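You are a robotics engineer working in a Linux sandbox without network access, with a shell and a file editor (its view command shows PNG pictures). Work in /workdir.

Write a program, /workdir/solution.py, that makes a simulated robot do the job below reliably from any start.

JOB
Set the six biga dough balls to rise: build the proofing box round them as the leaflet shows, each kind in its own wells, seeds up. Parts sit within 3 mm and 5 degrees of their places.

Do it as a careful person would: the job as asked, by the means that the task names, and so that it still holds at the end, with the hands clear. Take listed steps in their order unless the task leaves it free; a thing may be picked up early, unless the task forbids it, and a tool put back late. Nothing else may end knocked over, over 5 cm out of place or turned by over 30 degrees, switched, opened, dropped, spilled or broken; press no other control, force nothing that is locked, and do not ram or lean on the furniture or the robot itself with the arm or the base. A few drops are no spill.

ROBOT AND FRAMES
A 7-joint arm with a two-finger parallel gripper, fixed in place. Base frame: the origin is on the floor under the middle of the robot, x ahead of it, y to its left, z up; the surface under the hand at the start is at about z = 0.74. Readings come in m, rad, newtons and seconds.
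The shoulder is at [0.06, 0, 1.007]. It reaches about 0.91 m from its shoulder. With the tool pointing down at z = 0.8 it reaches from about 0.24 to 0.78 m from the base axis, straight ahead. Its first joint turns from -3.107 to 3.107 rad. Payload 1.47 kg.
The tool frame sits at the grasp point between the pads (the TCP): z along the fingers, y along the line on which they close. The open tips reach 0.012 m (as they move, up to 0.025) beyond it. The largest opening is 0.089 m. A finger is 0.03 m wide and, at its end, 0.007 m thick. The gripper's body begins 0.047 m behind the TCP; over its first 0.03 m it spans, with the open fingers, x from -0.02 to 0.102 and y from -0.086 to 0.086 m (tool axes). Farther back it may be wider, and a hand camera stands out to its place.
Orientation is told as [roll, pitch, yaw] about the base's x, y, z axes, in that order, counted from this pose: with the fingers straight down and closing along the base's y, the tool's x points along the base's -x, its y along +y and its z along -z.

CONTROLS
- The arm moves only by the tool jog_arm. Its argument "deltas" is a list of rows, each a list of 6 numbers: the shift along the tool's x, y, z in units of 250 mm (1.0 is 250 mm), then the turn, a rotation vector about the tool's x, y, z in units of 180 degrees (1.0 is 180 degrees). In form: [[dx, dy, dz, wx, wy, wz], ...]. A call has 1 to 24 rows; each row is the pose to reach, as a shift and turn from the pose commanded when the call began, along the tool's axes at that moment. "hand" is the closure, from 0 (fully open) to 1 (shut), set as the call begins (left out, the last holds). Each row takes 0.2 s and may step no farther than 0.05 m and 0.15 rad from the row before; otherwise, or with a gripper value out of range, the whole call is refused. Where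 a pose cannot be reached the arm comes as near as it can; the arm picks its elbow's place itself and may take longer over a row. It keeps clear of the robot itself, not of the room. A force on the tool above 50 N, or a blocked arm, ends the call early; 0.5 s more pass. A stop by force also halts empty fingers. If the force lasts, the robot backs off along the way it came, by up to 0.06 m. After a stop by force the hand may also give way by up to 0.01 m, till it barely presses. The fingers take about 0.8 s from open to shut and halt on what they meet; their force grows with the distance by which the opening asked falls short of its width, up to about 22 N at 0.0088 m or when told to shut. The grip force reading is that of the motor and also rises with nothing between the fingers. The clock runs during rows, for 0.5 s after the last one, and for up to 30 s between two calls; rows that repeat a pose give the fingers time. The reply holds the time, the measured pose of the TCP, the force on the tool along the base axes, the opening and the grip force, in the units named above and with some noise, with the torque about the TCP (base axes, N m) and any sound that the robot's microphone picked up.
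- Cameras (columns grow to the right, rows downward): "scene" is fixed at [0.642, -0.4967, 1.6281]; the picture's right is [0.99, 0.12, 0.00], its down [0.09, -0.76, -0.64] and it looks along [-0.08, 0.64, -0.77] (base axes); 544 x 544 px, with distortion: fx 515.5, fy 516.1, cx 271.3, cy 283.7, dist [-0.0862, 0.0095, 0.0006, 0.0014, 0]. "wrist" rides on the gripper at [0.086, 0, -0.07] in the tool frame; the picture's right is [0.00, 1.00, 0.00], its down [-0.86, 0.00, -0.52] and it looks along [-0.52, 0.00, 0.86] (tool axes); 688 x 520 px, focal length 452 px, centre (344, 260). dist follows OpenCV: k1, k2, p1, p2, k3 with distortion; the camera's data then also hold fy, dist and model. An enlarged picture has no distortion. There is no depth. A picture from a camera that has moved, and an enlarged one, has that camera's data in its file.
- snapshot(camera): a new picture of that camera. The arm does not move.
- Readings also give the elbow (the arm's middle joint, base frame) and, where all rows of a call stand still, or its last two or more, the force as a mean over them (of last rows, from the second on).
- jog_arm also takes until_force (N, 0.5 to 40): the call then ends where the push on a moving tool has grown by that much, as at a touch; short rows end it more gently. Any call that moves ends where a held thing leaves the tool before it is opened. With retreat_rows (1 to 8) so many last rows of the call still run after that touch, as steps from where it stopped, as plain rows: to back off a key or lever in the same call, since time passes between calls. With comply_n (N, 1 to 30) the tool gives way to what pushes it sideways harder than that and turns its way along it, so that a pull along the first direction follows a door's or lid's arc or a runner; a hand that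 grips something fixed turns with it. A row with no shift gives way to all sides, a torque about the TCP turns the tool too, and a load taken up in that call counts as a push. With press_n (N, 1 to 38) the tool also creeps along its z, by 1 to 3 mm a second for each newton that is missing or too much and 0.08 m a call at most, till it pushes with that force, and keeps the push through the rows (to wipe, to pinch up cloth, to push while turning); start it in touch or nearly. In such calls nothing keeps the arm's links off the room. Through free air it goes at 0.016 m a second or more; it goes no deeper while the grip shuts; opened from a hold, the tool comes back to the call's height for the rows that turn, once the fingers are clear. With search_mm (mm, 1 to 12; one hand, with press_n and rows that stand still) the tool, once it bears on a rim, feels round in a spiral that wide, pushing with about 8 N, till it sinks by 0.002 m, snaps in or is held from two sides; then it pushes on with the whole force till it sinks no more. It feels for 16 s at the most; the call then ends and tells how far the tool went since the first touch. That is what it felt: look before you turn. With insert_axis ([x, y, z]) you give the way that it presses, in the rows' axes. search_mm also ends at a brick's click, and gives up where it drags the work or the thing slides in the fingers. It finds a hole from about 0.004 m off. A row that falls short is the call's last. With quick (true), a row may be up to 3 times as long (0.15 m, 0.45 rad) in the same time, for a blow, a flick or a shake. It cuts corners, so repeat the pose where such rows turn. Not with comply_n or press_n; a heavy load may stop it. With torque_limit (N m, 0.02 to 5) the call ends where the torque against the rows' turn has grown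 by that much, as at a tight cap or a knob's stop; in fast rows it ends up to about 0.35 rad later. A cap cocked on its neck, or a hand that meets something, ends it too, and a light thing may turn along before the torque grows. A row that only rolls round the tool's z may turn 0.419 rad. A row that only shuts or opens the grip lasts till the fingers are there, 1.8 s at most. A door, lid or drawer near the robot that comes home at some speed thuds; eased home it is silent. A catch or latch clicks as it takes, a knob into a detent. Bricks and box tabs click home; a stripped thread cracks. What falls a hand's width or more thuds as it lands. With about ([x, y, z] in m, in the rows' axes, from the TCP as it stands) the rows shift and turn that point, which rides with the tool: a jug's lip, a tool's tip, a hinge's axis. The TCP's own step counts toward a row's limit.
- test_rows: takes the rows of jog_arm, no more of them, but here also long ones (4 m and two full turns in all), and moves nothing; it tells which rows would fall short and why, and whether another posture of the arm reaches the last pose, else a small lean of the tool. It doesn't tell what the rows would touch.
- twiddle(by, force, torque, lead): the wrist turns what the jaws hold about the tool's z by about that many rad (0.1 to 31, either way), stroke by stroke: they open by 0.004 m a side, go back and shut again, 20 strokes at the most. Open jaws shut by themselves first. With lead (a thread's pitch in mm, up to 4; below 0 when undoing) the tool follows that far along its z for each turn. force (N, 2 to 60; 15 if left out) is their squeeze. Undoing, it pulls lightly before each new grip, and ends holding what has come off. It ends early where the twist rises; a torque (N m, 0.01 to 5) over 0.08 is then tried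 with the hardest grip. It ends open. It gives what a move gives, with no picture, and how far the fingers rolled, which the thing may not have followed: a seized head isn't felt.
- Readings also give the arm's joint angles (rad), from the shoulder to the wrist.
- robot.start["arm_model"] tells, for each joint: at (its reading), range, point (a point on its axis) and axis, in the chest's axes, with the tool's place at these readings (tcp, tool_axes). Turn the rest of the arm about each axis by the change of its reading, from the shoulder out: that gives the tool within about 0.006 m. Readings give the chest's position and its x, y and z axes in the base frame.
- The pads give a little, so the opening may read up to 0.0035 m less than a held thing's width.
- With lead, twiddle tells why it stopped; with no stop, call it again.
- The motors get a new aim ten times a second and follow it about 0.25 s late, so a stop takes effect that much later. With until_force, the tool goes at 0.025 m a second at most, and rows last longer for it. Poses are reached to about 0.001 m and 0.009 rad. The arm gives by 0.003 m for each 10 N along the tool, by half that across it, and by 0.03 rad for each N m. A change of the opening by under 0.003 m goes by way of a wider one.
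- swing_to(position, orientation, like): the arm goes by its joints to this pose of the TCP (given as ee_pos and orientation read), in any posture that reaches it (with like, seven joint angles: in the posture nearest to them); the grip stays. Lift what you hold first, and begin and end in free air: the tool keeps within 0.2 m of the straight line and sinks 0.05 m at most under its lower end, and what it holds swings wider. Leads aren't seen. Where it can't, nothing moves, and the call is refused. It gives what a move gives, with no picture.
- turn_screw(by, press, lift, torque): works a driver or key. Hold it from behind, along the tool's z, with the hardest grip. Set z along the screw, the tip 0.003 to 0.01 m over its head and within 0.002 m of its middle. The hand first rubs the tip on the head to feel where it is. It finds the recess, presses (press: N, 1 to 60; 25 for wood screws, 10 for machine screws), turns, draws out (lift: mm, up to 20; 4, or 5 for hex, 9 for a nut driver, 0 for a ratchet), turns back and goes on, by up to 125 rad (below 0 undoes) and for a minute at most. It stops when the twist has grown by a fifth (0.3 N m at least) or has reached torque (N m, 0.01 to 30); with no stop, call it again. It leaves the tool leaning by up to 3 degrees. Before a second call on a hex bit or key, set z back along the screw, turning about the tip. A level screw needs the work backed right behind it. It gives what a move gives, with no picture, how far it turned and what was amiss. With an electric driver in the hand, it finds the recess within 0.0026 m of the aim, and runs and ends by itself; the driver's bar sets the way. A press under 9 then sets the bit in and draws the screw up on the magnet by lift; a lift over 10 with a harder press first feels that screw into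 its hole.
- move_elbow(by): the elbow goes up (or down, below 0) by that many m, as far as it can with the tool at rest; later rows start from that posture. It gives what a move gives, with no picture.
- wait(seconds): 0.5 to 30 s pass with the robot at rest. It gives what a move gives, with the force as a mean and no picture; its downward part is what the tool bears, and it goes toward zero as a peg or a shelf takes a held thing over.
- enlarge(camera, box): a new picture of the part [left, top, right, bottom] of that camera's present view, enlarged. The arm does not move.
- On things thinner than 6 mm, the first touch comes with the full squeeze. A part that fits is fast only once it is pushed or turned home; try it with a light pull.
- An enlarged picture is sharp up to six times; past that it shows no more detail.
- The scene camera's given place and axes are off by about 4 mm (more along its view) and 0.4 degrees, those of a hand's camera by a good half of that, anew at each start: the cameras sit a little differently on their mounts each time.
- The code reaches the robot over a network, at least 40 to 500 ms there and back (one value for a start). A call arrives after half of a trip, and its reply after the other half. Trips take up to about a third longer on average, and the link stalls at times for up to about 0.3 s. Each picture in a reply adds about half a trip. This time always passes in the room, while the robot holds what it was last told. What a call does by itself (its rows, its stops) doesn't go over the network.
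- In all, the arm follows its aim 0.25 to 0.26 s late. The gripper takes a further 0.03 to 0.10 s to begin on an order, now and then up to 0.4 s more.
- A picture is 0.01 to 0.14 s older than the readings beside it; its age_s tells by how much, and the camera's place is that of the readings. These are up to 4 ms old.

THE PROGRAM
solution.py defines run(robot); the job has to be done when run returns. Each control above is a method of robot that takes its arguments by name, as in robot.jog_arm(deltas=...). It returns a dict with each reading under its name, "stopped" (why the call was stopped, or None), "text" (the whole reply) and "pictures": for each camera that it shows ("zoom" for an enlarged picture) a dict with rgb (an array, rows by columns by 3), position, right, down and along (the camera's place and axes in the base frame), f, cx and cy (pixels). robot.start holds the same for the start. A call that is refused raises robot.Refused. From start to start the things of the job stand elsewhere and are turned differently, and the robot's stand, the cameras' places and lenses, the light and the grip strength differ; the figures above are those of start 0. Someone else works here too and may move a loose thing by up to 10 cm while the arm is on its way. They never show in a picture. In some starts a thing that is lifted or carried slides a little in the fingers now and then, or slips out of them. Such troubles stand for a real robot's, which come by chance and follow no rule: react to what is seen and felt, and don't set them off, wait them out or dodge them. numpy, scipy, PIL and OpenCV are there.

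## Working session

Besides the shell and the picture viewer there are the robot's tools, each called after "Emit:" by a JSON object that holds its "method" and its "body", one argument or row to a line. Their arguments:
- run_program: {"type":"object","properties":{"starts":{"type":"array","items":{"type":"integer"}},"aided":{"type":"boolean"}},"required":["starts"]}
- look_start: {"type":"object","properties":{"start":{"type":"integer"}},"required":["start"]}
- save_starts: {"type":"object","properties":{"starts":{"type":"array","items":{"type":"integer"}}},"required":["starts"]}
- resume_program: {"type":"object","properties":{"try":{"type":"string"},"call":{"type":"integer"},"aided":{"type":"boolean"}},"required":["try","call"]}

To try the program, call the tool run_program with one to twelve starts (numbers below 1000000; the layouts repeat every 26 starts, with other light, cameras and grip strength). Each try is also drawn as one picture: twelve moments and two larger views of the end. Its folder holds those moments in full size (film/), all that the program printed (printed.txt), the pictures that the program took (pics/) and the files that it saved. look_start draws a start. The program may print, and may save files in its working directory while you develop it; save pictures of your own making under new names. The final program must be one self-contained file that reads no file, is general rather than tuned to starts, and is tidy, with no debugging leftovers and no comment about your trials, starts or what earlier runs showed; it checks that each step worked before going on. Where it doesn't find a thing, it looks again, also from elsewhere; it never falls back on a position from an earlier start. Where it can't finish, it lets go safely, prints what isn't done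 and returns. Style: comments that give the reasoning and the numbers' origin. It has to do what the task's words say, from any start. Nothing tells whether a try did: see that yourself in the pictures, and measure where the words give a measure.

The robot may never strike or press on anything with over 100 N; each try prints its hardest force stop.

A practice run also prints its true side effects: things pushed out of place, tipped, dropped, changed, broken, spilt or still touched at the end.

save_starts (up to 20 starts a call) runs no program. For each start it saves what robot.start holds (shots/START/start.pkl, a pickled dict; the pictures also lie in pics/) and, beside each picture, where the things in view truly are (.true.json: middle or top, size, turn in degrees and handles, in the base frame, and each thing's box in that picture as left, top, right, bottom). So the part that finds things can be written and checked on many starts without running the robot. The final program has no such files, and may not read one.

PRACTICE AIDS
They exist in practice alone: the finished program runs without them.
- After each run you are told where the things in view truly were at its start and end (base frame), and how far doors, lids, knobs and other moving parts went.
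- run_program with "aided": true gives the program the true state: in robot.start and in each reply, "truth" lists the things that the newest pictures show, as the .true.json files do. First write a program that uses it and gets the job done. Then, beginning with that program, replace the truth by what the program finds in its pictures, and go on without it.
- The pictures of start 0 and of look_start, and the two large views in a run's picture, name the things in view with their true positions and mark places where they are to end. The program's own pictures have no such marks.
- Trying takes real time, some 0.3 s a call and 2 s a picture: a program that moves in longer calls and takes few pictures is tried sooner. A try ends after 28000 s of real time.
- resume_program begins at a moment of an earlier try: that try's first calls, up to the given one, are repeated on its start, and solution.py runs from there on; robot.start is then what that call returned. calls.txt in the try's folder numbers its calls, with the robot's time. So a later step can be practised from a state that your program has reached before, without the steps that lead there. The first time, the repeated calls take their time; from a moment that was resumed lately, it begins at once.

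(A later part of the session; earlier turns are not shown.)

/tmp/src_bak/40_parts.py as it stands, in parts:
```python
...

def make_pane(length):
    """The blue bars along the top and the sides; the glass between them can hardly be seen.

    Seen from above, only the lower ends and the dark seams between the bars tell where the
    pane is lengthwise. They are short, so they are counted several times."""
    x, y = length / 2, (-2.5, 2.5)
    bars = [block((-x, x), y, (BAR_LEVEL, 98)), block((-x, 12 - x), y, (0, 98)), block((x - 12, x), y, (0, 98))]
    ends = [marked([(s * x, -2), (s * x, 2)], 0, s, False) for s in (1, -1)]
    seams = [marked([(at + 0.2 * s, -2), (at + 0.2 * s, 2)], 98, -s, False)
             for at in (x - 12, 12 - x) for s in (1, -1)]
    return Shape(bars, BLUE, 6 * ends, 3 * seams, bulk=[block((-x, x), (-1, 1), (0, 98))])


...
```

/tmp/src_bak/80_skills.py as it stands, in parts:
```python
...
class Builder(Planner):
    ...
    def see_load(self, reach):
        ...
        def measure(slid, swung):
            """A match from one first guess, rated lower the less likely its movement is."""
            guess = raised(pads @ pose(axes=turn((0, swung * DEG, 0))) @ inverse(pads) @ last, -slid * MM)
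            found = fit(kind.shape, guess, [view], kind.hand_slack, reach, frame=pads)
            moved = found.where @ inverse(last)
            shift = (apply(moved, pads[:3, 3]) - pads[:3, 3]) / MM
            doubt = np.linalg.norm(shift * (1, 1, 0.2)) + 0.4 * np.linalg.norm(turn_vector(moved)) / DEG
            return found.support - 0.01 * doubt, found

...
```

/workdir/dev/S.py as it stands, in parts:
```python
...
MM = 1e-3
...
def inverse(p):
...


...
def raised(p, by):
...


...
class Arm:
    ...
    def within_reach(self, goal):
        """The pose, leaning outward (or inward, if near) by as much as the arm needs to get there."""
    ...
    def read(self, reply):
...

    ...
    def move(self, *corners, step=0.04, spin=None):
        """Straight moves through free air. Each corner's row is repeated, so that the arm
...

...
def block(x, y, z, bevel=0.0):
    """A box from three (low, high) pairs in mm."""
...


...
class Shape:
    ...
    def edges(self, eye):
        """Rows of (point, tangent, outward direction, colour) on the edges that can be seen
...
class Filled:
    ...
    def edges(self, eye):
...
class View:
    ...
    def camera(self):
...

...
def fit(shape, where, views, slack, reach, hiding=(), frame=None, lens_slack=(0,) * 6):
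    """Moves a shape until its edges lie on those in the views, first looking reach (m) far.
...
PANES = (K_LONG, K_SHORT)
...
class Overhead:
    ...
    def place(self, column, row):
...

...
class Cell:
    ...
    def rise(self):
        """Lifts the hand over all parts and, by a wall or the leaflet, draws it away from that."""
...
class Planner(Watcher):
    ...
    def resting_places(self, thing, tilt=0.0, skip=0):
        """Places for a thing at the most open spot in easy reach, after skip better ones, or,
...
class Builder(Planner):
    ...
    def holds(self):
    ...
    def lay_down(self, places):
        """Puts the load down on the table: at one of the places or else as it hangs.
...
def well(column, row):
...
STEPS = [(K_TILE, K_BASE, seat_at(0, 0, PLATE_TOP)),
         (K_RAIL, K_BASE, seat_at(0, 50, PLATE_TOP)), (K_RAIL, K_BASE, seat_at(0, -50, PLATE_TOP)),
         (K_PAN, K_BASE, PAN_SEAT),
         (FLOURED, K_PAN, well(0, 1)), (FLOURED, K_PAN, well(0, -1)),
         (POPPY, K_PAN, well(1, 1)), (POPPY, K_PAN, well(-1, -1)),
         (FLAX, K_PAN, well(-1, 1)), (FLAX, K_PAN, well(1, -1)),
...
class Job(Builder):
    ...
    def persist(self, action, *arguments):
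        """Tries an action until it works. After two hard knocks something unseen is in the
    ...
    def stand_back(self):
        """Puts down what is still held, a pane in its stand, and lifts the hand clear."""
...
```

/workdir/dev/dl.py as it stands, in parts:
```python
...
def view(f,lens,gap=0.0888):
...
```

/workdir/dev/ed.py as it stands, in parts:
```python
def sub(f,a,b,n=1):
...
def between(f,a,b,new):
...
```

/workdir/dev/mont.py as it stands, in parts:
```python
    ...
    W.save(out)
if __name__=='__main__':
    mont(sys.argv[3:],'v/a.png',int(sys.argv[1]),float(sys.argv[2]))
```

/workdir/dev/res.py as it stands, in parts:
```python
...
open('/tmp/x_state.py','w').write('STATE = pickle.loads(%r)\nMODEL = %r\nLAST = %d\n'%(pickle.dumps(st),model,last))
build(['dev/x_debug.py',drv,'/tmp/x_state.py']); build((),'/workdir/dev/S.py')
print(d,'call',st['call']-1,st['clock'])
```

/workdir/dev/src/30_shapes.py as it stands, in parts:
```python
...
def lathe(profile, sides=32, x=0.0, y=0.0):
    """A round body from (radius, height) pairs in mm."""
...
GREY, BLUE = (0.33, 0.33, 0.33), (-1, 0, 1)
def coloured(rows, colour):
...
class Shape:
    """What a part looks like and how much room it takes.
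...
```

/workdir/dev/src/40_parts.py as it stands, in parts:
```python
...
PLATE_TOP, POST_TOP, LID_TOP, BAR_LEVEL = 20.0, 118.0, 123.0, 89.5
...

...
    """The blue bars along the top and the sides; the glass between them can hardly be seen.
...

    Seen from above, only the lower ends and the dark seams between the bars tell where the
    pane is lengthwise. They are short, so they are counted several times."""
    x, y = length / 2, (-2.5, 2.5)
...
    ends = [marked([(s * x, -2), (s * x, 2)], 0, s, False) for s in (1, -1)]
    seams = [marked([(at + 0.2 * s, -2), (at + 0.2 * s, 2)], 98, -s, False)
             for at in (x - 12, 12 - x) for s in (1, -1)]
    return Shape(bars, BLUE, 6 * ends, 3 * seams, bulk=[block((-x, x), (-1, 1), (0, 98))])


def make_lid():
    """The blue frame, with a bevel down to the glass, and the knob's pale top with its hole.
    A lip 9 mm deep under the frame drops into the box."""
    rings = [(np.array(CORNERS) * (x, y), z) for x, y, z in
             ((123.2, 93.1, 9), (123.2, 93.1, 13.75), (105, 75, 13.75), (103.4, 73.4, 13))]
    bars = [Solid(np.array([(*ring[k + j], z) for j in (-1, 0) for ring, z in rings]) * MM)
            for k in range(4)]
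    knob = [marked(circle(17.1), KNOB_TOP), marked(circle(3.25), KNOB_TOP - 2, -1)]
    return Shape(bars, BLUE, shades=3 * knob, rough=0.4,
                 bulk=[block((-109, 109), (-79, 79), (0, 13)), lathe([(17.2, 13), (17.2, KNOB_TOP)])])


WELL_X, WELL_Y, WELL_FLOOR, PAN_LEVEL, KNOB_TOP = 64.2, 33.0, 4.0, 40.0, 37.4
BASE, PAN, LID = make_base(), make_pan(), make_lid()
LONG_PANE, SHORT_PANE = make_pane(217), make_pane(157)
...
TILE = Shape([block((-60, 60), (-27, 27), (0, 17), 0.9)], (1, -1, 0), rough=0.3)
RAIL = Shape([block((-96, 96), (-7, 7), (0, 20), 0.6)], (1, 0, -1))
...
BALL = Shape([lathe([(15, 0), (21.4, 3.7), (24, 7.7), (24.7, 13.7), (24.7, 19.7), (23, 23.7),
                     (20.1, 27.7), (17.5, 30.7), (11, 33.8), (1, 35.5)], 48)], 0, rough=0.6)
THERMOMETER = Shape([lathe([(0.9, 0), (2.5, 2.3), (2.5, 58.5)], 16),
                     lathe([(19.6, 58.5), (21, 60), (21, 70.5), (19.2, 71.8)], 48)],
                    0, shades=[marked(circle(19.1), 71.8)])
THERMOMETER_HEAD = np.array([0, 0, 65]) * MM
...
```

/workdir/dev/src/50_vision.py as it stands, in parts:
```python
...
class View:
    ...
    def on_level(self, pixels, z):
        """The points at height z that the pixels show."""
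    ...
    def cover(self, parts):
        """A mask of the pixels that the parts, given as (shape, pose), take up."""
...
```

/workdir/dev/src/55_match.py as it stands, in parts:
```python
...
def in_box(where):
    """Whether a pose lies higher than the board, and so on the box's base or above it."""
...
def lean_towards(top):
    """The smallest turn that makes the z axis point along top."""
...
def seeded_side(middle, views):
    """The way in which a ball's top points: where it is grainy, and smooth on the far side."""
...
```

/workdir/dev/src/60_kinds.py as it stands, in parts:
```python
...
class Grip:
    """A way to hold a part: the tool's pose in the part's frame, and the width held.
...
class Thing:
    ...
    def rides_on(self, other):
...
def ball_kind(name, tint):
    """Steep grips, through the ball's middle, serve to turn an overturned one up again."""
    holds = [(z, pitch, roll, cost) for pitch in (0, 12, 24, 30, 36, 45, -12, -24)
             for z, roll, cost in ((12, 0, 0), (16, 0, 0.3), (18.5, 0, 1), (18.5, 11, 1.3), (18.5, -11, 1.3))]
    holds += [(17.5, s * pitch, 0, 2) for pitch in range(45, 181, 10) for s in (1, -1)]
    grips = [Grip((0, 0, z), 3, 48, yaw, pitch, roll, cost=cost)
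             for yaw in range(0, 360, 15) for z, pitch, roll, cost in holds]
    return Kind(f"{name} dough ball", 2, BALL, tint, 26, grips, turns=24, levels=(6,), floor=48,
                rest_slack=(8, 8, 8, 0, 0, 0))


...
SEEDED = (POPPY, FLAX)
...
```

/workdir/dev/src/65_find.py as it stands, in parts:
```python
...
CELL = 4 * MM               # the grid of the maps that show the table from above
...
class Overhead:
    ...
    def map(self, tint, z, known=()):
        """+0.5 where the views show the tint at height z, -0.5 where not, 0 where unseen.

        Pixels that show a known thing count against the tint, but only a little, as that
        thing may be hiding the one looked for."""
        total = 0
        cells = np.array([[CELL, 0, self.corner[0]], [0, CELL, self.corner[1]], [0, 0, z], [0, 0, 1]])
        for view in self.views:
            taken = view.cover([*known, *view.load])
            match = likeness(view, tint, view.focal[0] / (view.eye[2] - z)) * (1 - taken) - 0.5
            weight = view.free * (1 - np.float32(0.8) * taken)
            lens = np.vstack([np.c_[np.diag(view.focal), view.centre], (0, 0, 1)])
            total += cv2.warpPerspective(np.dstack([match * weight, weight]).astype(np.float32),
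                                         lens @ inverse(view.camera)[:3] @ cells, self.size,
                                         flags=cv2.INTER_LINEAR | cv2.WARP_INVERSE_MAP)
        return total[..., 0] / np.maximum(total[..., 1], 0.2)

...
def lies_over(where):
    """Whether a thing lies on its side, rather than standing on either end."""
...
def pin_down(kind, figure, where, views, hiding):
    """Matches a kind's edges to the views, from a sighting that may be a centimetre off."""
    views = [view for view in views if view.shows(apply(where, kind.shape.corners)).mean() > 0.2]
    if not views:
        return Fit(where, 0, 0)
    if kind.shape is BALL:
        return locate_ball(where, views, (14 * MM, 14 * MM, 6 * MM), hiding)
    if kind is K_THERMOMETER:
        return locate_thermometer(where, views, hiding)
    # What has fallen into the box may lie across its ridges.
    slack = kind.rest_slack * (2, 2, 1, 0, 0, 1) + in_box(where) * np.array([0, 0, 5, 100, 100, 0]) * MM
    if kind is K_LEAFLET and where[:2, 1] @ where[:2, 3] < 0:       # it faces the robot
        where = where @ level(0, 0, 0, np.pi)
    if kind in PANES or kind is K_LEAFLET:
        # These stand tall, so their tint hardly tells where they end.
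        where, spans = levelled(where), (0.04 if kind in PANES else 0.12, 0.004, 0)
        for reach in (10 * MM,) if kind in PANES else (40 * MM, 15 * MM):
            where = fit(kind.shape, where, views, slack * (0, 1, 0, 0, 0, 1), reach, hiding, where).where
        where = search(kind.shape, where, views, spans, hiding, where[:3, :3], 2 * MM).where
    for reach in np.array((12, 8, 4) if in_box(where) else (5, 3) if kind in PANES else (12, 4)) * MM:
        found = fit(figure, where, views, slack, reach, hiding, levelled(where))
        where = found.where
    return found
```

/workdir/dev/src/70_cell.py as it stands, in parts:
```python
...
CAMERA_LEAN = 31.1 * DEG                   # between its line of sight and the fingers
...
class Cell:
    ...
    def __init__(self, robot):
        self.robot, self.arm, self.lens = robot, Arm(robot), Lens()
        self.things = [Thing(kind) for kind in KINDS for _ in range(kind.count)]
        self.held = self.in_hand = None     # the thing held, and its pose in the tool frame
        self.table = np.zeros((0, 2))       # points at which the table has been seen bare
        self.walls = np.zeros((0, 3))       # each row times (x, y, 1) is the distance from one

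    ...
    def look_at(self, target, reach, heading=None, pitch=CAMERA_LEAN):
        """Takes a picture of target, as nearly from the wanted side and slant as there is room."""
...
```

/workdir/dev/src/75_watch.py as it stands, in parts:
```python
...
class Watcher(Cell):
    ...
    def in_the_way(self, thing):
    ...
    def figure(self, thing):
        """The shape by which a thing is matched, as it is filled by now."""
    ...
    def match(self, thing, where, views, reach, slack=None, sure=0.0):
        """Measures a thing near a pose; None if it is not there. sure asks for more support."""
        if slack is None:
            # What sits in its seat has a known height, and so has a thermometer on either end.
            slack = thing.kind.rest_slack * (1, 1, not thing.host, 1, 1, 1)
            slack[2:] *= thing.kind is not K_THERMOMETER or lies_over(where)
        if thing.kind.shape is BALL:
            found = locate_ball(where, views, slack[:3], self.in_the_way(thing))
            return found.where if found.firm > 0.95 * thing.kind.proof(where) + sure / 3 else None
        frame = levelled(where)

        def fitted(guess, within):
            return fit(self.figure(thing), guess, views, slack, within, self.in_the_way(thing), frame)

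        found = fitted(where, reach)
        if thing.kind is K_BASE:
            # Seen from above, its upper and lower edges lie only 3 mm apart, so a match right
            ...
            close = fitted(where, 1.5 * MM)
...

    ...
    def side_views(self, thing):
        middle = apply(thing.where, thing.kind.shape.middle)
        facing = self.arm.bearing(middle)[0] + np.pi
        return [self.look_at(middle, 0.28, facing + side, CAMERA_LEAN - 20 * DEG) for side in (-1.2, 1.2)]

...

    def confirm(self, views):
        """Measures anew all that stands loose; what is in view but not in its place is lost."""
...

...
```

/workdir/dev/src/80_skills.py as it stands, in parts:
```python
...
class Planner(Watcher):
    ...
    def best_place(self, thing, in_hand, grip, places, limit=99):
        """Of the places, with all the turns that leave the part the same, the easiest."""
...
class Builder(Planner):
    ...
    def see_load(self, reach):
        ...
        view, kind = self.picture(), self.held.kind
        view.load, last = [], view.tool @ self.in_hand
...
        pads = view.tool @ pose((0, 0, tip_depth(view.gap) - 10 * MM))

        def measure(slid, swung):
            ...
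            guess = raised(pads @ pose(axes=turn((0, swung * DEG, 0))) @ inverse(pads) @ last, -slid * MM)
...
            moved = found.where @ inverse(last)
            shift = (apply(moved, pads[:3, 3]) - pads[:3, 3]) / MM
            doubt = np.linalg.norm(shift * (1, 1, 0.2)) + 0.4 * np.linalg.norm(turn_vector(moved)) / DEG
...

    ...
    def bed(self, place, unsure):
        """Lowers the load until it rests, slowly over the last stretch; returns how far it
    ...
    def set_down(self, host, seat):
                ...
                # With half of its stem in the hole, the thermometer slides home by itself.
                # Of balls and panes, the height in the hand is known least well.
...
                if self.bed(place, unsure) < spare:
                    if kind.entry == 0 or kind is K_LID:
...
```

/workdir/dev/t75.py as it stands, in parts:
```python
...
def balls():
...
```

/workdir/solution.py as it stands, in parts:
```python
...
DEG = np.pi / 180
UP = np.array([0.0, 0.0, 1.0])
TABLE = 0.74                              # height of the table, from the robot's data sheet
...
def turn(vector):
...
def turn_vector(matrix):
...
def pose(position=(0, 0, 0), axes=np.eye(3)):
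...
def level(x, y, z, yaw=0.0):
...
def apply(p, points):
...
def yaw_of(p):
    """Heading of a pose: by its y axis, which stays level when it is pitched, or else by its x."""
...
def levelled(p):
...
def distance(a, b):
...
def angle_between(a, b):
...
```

```bash
cd /workdir/dev; cat > /tmp/e1.py <<'E'
from ed import *
between('80_skills.py','''            risen = (found.where''','''            moved = found.where @ inverse(last)
''','')
sub('80_skills.py','found = fit(kind.shape, guess, [view], kind.hand_slack, reach, frame=pads)','found = fit(shape, guess, [view], kind.hand_slack, reach, frame=pads)')
sub('80_skills.py','''        view.load, last = [], view.tool @ self.in_hand
''','''        view.load, last = [], view.tool @ self.in_hand
        shape = EDGE_ON.get(kind.shape, kind.shape)
''')
sub('40_parts.py','''def make_pane(length):
    """The blue bars along the top and the sides; the glass between them can hardly be seen.
''','''def make_pane(length, edge_on=False):
    """The blue bars along the top and the sides; the glass between them can hardly be seen.
    Seen edge on, as in the hand, the whole pane looks blue.
''')
sub('40_parts.py','''    bars = [block((-x, x), y, (BAR_LEVEL, 98)), block((-x, 12 - x), y, (0, 98)), block((x - 12, x), y, (0, 98))]
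''','''    bars = [block((-x, x), y, (0 if edge_on else BAR_LEVEL, 98))]
    bars += [block((s * x, s * (x - 12)), y, (0, 98)) for s in (-1, 1) if not edge_on]
''')
sub('40_parts.py','''make_pane(217), make_pane(157)
''','''make_pane(217), make_pane(157)
EDGE_ON = {LONG_PANE: make_pane(217, True), SHORT_PANE: make_pane(157, True)}
''')
sub('80_skills.py','''                # Of balls and panes, the height in the hand is known least well.
                spare = {THERMOMETER: 29, BALL: 6, LONG_PANE: 10, SHORT_PANE: 10}.get(kind.shape, 3.5) * MM
''','''                # Of balls and panes, the height in the hand is known least well.
                spare = {THERMOMETER: 29, BALL: 6, LONG_PANE: 7, SHORT_PANE: 7}.get(kind.shape, 3.5) * MM
''')
E
cat ed.py; PYTHONPATH=. python3 /tmp/e1.py; grep -n "def measure" -A12 src/80_skills.py; cd ..; python3 dev/res.py 037_start256 10
```

```text
def sub(f,a,b,n=1):
    p='/workdir/dev/src/'+f; s=open(p).read(); assert s.count(a)>=1,(f,a)
    if n==1: assert s.count(a)==1,(f,a,s.count(a))
    open(p,'w').write(s.replace(a,b))
def between(f,a,b,new):
    p='/workdir/dev/src/'+f; s=open(p).read(); i=s.index(a); j=s.index(b,i) if b else len(s)
    open(p,'w').write(s[:i]+new+s[j:])
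178:        def measure(slid, swung):
179-            """A match from one first guess, rated lower the less likely its movement is."""
180-            guess = raised(pads @ pose(axes=turn((0, swung * DEG, 0))) @ inverse(pads) @ last, -slid * MM)
181-            found = fit(shape, guess, [view], kind.hand_slack, reach, frame=pads)
182-            moved = found.where @ inverse(last)
183-            shift = (apply(moved, pads[:3, 3]) - pads[:3, 3]) / MM
184-            doubt = np.linalg.norm(shift * (1, 1, 0.2)) + 0.4 * np.linalg.norm(turn_vector(moved)) / DEG
185-            return found.support - 0.01 * doubt, found
186-
187-        # It may have slid down between the pads, or swung about the line that joins them.
188-        if kind.shape is BALL:
189-            # Only its size tells a ball's distance, and poorly, so a shift counts as a slide.
190-            found = search(BALL, raised(last, -4 * MM), [view], (0, 2 * MM, 6 * MM),
/workdir/runs/037_start256 call 651 1375.3
```

```bash
cd /workdir/dev; cat > build.py <<'E'
import glob,sys,re
def build(extra=(),out='/workdir/solution.py',skip=(),clean=False):
    fs=[f for f in sorted(glob.glob('/workdir/dev/src/*.py')) if not any(s in f for s in skip)]
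    s='\n\n\n'.join(open(f).read().strip('\n') for f in fs+list(extra))+'\n'
    if clean: s=re.sub(r'(?m)^ *note\(.*\n','',s)
    open(out,'w').write(s)
if __name__=='__main__':
    build(sys.argv[1:],clean=len(sys.argv)==1); build((),'/workdir/dev/S.py')
E
cat > /tmp/e1.py <<'E'
from ed import *
between('90_job.py','    def stand_back(self):',None,'''    def stand_back(self):
        """Puts down what is still held, a pane in its stand, and lifts the hand clear."""
        for skip in range(3):
            try:
                if self.held and self.holds():
                    self.lay_down([self.held.home] if self.held.kind in PANES
                                  else self.resting_places(self.held, skip=skip))
                self.held = None
                self.rise()
                return self.arm.move(self.arm.within_reach(raised(self.arm.aim, 0.05)))
            except (Trouble, self.robot.Refused) as trouble:
                print(f"The hand is not clear yet: {trouble}.")


def run(robot):
    job, done = Job(robot), 0
    try:
        job.persist(job.get_ready)
        for step in STEPS:
            job.step(*step)
            done += 1
        print("The proofing box is built round the six dough balls.")
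    except Exception as trouble:            # whatever it is, the hand has to let go safely
        print(f"Giving up: {trouble}.")
        print("Not done: " + ", ".join(kind.name for kind, _, _ in STEPS[done:]) + ".")
    job.stand_back()
''')
s=open('src/10_geom.py').read()
open('src/10_geom.py','w').write('''"""Builds the proofing box round six dough balls, in the order of its leaflet.

All seeing is done with the hand's camera. The table is first mapped from above, where each
part is found by its tint and then measured by matching a model of its edges. The same match
on the box's base gives the camera's true mounting. Each part is measured again on the way
down to it, in the fingers, together with its seat, and at last in its place. A part that has
been moved, has slipped out or lies askew is looked for and taken anew.

The file goes from the bottom up: poses, arm, shapes, vision, kinds of things, and then a
chain of classes (Cell, Watcher, Planner, Builder, Job) of which each adds one skill.
"""

'''+s)
E
PYTHONPATH=. python3 /tmp/e1.py; cd ..; python3 dev/build.py; awk 'length>100{print FILENAME":"FNR": "$0}' dev/src/*.py | grep -v " note(" | sed 's/dev.src.//' ; head -5 dev/src/50_vision.py
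```

```text
20_arm.py:98:         """The pose, leaning outward (or inward, if near) by as much as the arm needs to get there."""
20_arm.py:118:             astray = distance(self.aim, self.tool) > 6 * MM or angle_between(self.aim, self.tool) > 0.05
30_shapes.py:130:             rows = np.vstack([rows, coloured(np.stack([point, tangent, side], 1)[alone], self.colour)])
40_parts.py:73:                  bulk=[block((-109, 109), (-79, 79), (0, 13)), lathe([(17.2, 13), (17.2, KNOB_TOP)])])
55_match.py:148:             best = match(lean_towards(seeded_side(apply(best.where, BALL.middle), views)), best.where, span)
60_kinds.py:113:              for z, roll, cost in ((12, 0, 0), (16, 0, 0.3), (18.5, 0, 1), (18.5, 11, 1.3), (18.5, -11, 1.3))]
60_kinds.py:146:     grips = [Grip((s * (from_end - shape.box[1, 0] / MM), 0, 92), 18, 5, 90 - 90 * s, pitch, cost=cost)
65_find.py:47:         return self.place(*np.nonzero(green & (patch == np.bincount(patch[green > 0]).argmax()))[::-1])
65_find.py:55:         cells = np.array([[CELL, 0, self.corner[0]], [0, CELL, self.corner[1]], [0, 0, z], [0, 0, 1]])
65_find.py:136:     """The height of its head tells whether it lies on the table or the lid, or stands in its block."""
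65_find.py:143:     fits = [fit(THERMOMETER, t.where, views, np.r_[3, 3, lies_over(t.where) * np.r_[2, 40, 40, 150]] * MM,
65_find.py:159:     slack = kind.rest_slack * (2, 2, 1, 0, 0, 1) + in_box(where) * np.array([0, 0, 5, 100, 100, 0]) * MM
65_find.py:166:             where = fit(kind.shape, where, views, slack * (0, 1, 0, 0, 0, 1), reach, hiding, where).where
65_find.py:168:     for reach in np.array((12, 8, 4) if in_box(where) else (5, 3) if kind in PANES else (12, 4)) * MM:
75_watch.py:42:         riders = [(t.kind.shape, inverse(thing.where) @ t.where) for t in self.things if t.rides_on(thing)]
75_watch.py:65:             return fit(self.figure(thing), guess, views, slack, within, self.in_the_way(thing), frame)
75_watch.py:94:         return [self.look_at(middle, 0.28, facing + side, CAMERA_LEAN - 20 * DEG) for side in (-1.2, 1.2)]
75_watch.py:135:         """Looks in the views for those of the things that are lost, within an outline on the table."""
75_watch.py:143:             box = base.where if not base.lost and distance(lost[0].where, base.where) < 0.25 else None
75_watch.py:156:                     block.where, block.lost = level(*where[:2, 3], TABLE), False    # hidden by the dial
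75_watch.py:165:             stand.where, stand.lost = level(*np.mean(panes, 0)[:2, 3], TABLE, yaw_of(panes[0])), False
75_watch.py:171:                 found = pin_down(thing.kind, self.figure(thing), thing.where, views, self.in_the_way(thing))
75_watch.py:231:                 found = pin_down(thing.kind, thing.kind.shape, thing.where, views + close, self.in_the_way(thing))
80_skills.py:70:                     placing[alike] = self.best_place(thing, inverse(grip.tool), grip, places, best)[0]
80_skills.py:95:             leaning[:3, 3] = -apply(leaning, BALL.middle) * (1, 1, 0) - apply(leaning, BALL.cloud).min(0) * UP
80_skills.py:180:             guess = raised(pads @ pose(axes=turn((0, swung * DEG, 0))) @ inverse(pads) @ last, -slid * MM)
80_skills.py:184:             doubt = np.linalg.norm(shift * (1, 1, 0.2)) + 0.4 * np.linalg.norm(turn_vector(moved)) / DEG
80_skills.py:194:             for swings, enough in (((0,), 0.72), ((-5, 5), 0.6), ((-28, -22, -16, -10, 10, 16, 22, 28), 0.4)):
80_skills.py:328:                 spare = {THERMOMETER: 29, BALL: 6, LONG_PANE: 7, SHORT_PANE: 7}.get(kind.shape, 3.5) * MM
90_job.py:111:                 choices = (self.resting_places(thing, tilt * DEG) for tilt in (0, *range(25, 181, 15)))
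90_job.py:125:         """What is wrong with how a part sits, if anything, with a margin on the 3 mm and 5 degrees."""
90_job.py:137:         if thing.kind in SEEDED and seeded_side(apply(thing.where, BALL.middle), views)[2] < np.cos(20 * DEG):
# --------------------------------------------------------------------------------------
# Pictures, and fitting shapes to them
# --------------------------------------------------------------------------------------

def hand_boxes(gap):
```

```bash
cd /workdir/dev; cat > /tmp/e1.py <<'E'
from ed import *
sub('20_arm.py','"""The pose, leaning outward (or inward, if near) by as much as the arm needs to get there."""','"""The pose, leaning outward (or inward, if near) as far as the arm needs to get there."""')
sub('20_arm.py','''            astray = distance(self.aim, self.tool) > 6 * MM or angle_between(self.aim, self.tool) > 0.05
            if self.reading["stopped"] or astray:
''','''            if (self.reading["stopped"] or distance(self.aim, self.tool) > 6 * MM
                    or angle_between(self.aim, self.tool) > 0.05):
''')
sub('30_shapes.py','''            rows = np.vstack([rows, coloured(np.stack([point, tangent, side], 1)[alone], self.colour)])
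''','''            outline = np.stack([point, tangent, side], 1)[alone]
            rows = np.vstack([rows, coloured(outline, self.colour)])
''')
sub('40_parts.py','''    return Shape(bars, BLUE, shades=3 * knob, rough=0.4,
                 bulk=[block((-109, 109), (-79, 79), (0, 13)), lathe([(17.2, 13), (17.2, KNOB_TOP)])])
''','''    bulk = [block((-109, 109), (-79, 79), (0, 13)), lathe([(17.2, 13), (17.2, KNOB_TOP)])]
    return Shape(bars, BLUE, shades=3 * knob, bulk=bulk, rough=0.4)
''')
sub('55_match.py','''            best = match(lean_towards(seeded_side(apply(best.where, BALL.middle), views)), best.where, span)
''','''            top = seeded_side(apply(best.where, BALL.middle), views)
            best = match(lean_towards(top), best.where, span)
''')
sub('60_kinds.py','''    holds = [(z, pitch, roll, cost) for pitch in (0, 12, 24, 30, 36, 45, -12, -24)
             for z, roll, cost in ((12, 0, 0), (16, 0, 0.3), (18.5, 0, 1), (18.5, 11, 1.3), (18.5, -11, 1.3))]
''','''    heights = ((12, 0, 0), (16, 0, 0.3), (18.5, 0, 1), (18.5, 11, 1.3), (18.5, -11, 1.3))
    holds = [(z, pitch, roll, cost) for pitch in (0, 12, 24, 30, 36, 45, -12, -24)
             for z, roll, cost in heights]
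''')
sub('60_kinds.py','''    grips = [Grip((s * (from_end - shape.box[1, 0] / MM), 0, 92), 18, 5, 90 - 90 * s, pitch, cost=cost)
''','''    half = shape.box[1, 0] / MM
    grips = [Grip((s * (from_end - half), 0, 92), 18, 5, 90 - 90 * s, pitch, cost=cost)
''')
sub('65_find.py','''        return self.place(*np.nonzero(green & (patch == np.bincount(patch[green > 0]).argmax()))[::-1])
''','''        largest = np.bincount(patch[green > 0]).argmax()
        return self.place(*np.nonzero(green & (patch == largest))[::-1])
''')
sub('65_find.py','''        total = 0
        cells = np.array([[CELL, 0, self.corner[0]], [0, CELL, self.corner[1]], [0, 0, z], [0, 0, 1]])
''','''        total, (x, y) = 0, self.corner
        cells = np.array([[CELL, 0, x], [0, CELL, y], [0, 0, z], [0, 0, 1]])
''')
sub('65_find.py','"""The height of its head tells whether it lies on the table or the lid, or stands in its block."""','"""Its head\'s height tells whether it lies on the table or the lid, or stands in its block."""')
sub('65_find.py','''    fits = [fit(THERMOMETER, t.where, views, np.r_[3, 3, lies_over(t.where) * np.r_[2, 40, 40, 150]] * MM,
                3 * MM, hiding, pose(apply(t.where, THERMOMETER_HEAD)))
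            for t in sorted(tried, key=lambda t: -t.support)[:6]]
''','''    fits = []
    for guess, _, _ in sorted(tried, key=lambda t: -t.support)[:6]:
        slack = np.r_[3, 3, lies_over(guess) * np.r_[2, 40, 40, 150]] * MM
        head = pose(apply(guess, THERMOMETER_HEAD))
        fits.append(fit(THERMOMETER, guess, views, slack, 3 * MM, hiding, head))
''')
sub('65_find.py','''    slack = kind.rest_slack * (2, 2, 1, 0, 0, 1) + in_box(where) * np.array([0, 0, 5, 100, 100, 0]) * MM
''','''    slack = kind.rest_slack * (2, 2, 1, 0, 0, 1) + in_box(where) * np.r_[0, 0, 5, 100, 100, 0] * MM
''')
sub('65_find.py','''        for reach in (10 * MM,) if kind in PANES else (40 * MM, 15 * MM):
            where = fit(kind.shape, where, views, slack * (0, 1, 0, 0, 0, 1), reach, hiding, where).where
''','''        across = slack * (0, 1, 0, 0, 0, 1)
        for reach in (10,) if kind in PANES else (40, 15):
            where = fit(kind.shape, where, views, across, reach * MM, hiding, where).where
''')
sub('65_find.py','''    for reach in np.array((12, 8, 4) if in_box(where) else (5, 3) if kind in PANES else (12, 4)) * MM:
        found = fit(figure, where, views, slack, reach, hiding, levelled(where))
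''','''    for reach in (12, 8, 4) if in_box(where) else (5, 3) if kind in PANES else (12, 4):
        found = fit(figure, where, views, slack, reach * MM, hiding, levelled(where))
''')
sub('75_watch.py','''        riders = [(t.kind.shape, inverse(thing.where) @ t.where) for t in self.things if t.rides_on(thing)]
''','''        riders = [(t.kind.shape, inverse(thing.where) @ t.where)
                  for t in self.things if t.rides_on(thing)]
''')
sub('75_watch.py','''        frame = levelled(where)

        def fitted(guess, within):
            return fit(self.figure(thing), guess, views, slack, within, self.in_the_way(thing), frame)
''','''        figure, frame = self.figure(thing), levelled(where)

        def fitted(guess, within):
            return fit(figure, guess, views, slack, within, self.in_the_way(thing), frame)
''')
sub('75_watch.py','''        return [self.look_at(middle, 0.28, facing + side, CAMERA_LEAN - 20 * DEG) for side in (-1.2, 1.2)]
''','''        return [self.look_at(middle, 0.28, facing + side, CAMERA_LEAN - 20 * DEG)
                for side in (-1.2, 1.2)]
''')
sub('75_watch.py','"""Looks in the views for those of the things that are lost, within an outline on the table."""','"""Looks in the views, within an outline on the table, for the lost ones of the things."""')
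sub('75_watch.py','''            box = base.where if not base.lost and distance(lost[0].where, base.where) < 0.25 else None
''','''            box = None if base.lost or distance(lost[0].where, base.where) > 0.25 else base.where
''')
sub('75_watch.py','''                    block.where, block.lost = level(*where[:2, 3], TABLE), False    # hidden by the dial
''','''                    block.where, block.lost = level(*where[:2, 3], TABLE), False    # under the dial
''')
sub('75_watch.py','''            stand.where, stand.lost = level(*np.mean(panes, 0)[:2, 3], TABLE, yaw_of(panes[0])), False
''','''            stand.where = level(*np.mean(panes, 0)[:2, 3], TABLE, yaw_of(panes[0]))
            stand.lost = False
''')
sub('75_watch.py','''                found = pin_down(thing.kind, self.figure(thing), thing.where, views, self.in_the_way(thing))
''','''                found = self.pin_down(thing, views)
''')
sub('75_watch.py','''                found = pin_down(thing.kind, thing.kind.shape, thing.where, views + close, self.in_the_way(thing))
''','''                found = self.pin_down(thing, views + close)
''')
sub('75_watch.py','''    def confirm(self''','''    def pin_down(self, thing, views):
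        return pin_down(thing.kind, self.figure(thing), thing.where, views, self.in_the_way(thing))

    def confirm(self''')
sub('80_skills.py','''                    placing[alike] = self.best_place(thing, inverse(grip.tool), grip, places, best)[0]
''','''                    in_hand = inverse(grip.tool)
                    placing[alike], _ = self.best_place(thing, in_hand, grip, places, best)
''')
sub('80_skills.py','''            leaning[:3, 3] = -apply(leaning, BALL.middle) * (1, 1, 0) - apply(leaning, BALL.cloud).min(0) * UP
''','''            middle, lowest = apply(leaning, BALL.middle), apply(leaning, BALL.cloud).min(0)
            leaning[:3, 3] = -middle[0], -middle[1], -lowest[2]
''')
sub('80_skills.py','''            guess = raised(pads @ pose(axes=turn((0, swung * DEG, 0))) @ inverse(pads) @ last, -slid * MM)
''','''            swing = pads @ pose(axes=turn((0, swung * DEG, 0))) @ inverse(pads)
            guess = raised(swing @ last, -slid * MM)
''')
sub('80_skills.py','''            moved = found.where @ inverse(last)
            shift = (apply(moved, pads[:3, 3]) - pads[:3, 3]) / MM
            doubt = np.linalg.norm(shift * (1, 1, 0.2)) + 0.4 * np.linalg.norm(turn_vector(moved)) / DEG
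''','''            shift = (found.where @ inverse(last) @ pads - pads)[:3, 3] * (1, 1, 0.2)
            doubt = np.linalg.norm(shift) / MM + 0.4 * angle_between(last, found.where) / DEG
''')
sub('80_skills.py','''            for swings, enough in (((0,), 0.72), ((-5, 5), 0.6), ((-28, -22, -16, -10, 10, 16, 22, 28), 0.4)):
''','''            for swings, enough in (((0,), 0.72), ((-5, 5), 0.6),
                                   ((-28, -22, -16, -10, 10, 16, 22, 28), 0.4)):
''')
sub('80_skills.py','''SHORT_PANE: 7}.get(kind.shape, 3.5) * MM
                if self.bed(place, unsure) < spare:''','''SHORT_PANE: 7}.get(kind.shape, 3.5)
                if self.bed(place, unsure) < spare * MM:''')
sub('90_job.py','''choices = (self.resting_places(thing, tilt * DEG) for tilt in (0, *range(25, 181, 15)))''','''choices = (self.resting_places(thing, tilt * DEG)
                           for tilt in (0, *range(25, 181, 15)))''')
sub('90_job.py','"""What is wrong with how a part sits, if anything, with a margin on the 3 mm and 5 degrees."""','"""What is wrong with how a part sits, if anything; the job allows 3 mm and 5 degrees."""')
sub('90_job.py','''        if thing.kind in SEEDED and seeded_side(apply(thing.where, BALL.middle), views)[2] < np.cos(20 * DEG):
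''','''        middle = apply(thing.where, thing.kind.shape.middle)
        if thing.kind in SEEDED and seeded_side(middle, views)[2] < np.cos(20 * DEG):
''')
sub('70_cell.py','''        self.held = self.in_hand = None     # the thing held, and its pose in the tool frame
''','''        self.held = self.grip = None        # the thing held, and the grip it was taken in
        self.in_hand = None                 # its pose in the tool frame
''')
E
PYTHONPATH=. python3 /tmp/e1.py; cd ..; python3 dev/build.py; awk 'length>100{print FILENAME":"FNR": "$0}' solution.py; python3 - <<'E'
import ast,re,collections
s=open('solution.py').read(); t=ast.parse(s)
names=set()
for n in ast.walk(t):
    if isinstance(n,(ast.FunctionDef,ast.ClassDef)): names.add(n.name)
    elif isinstance(n,ast.Name) and isinstance(n.ctx,ast.Store): names.add(n.id)
    elif isinstance(n,ast.Attribute) and isinstance(n.ctx,ast.Store): names.add(n.attr)
    elif isinstance(n,ast.arg): names.add(n.arg)
used=collections.Counter(n.id if isinstance(n,ast.Name) else n.attr for n in ast.walk(t) if isinstance(n,(ast.Name,ast.Attribute)) and isinstance(n.ctx,ast.Load))
print('unused',[n for n in names if not used[n]])
import builtins
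print('undefined',{n.id for n in ast.walk(t) if isinstance(n,ast.Name) and n.id not in names and not hasattr(builtins,n.id)})
print(len(s.split('\n')), 'note' , len(re.findall(r'\bnote\(',s)))
E
```

```text
unused ['on_level', 'run', '_']
undefined {'cv2', 'itertools', 'Rotation', 'caught', 'KDTree', 'ConvexHull', 'np', 'namedtuple'}
2318 note 0
```

```bash
cd /workdir/dev; cat > /tmp/e1.py <<'E'
from ed import *
between('50_vision.py','    def on_level(','    def cover(','')
E
PYTHONPATH=. python3 /tmp/e1.py; cd ..; python3 dev/build.py; python3 -c "import solution"; cp solution.py dev/clean_v1.py; df -h . | tail -1
```

```text
/dev/vda        252G  2.9G   79G   4% /
```

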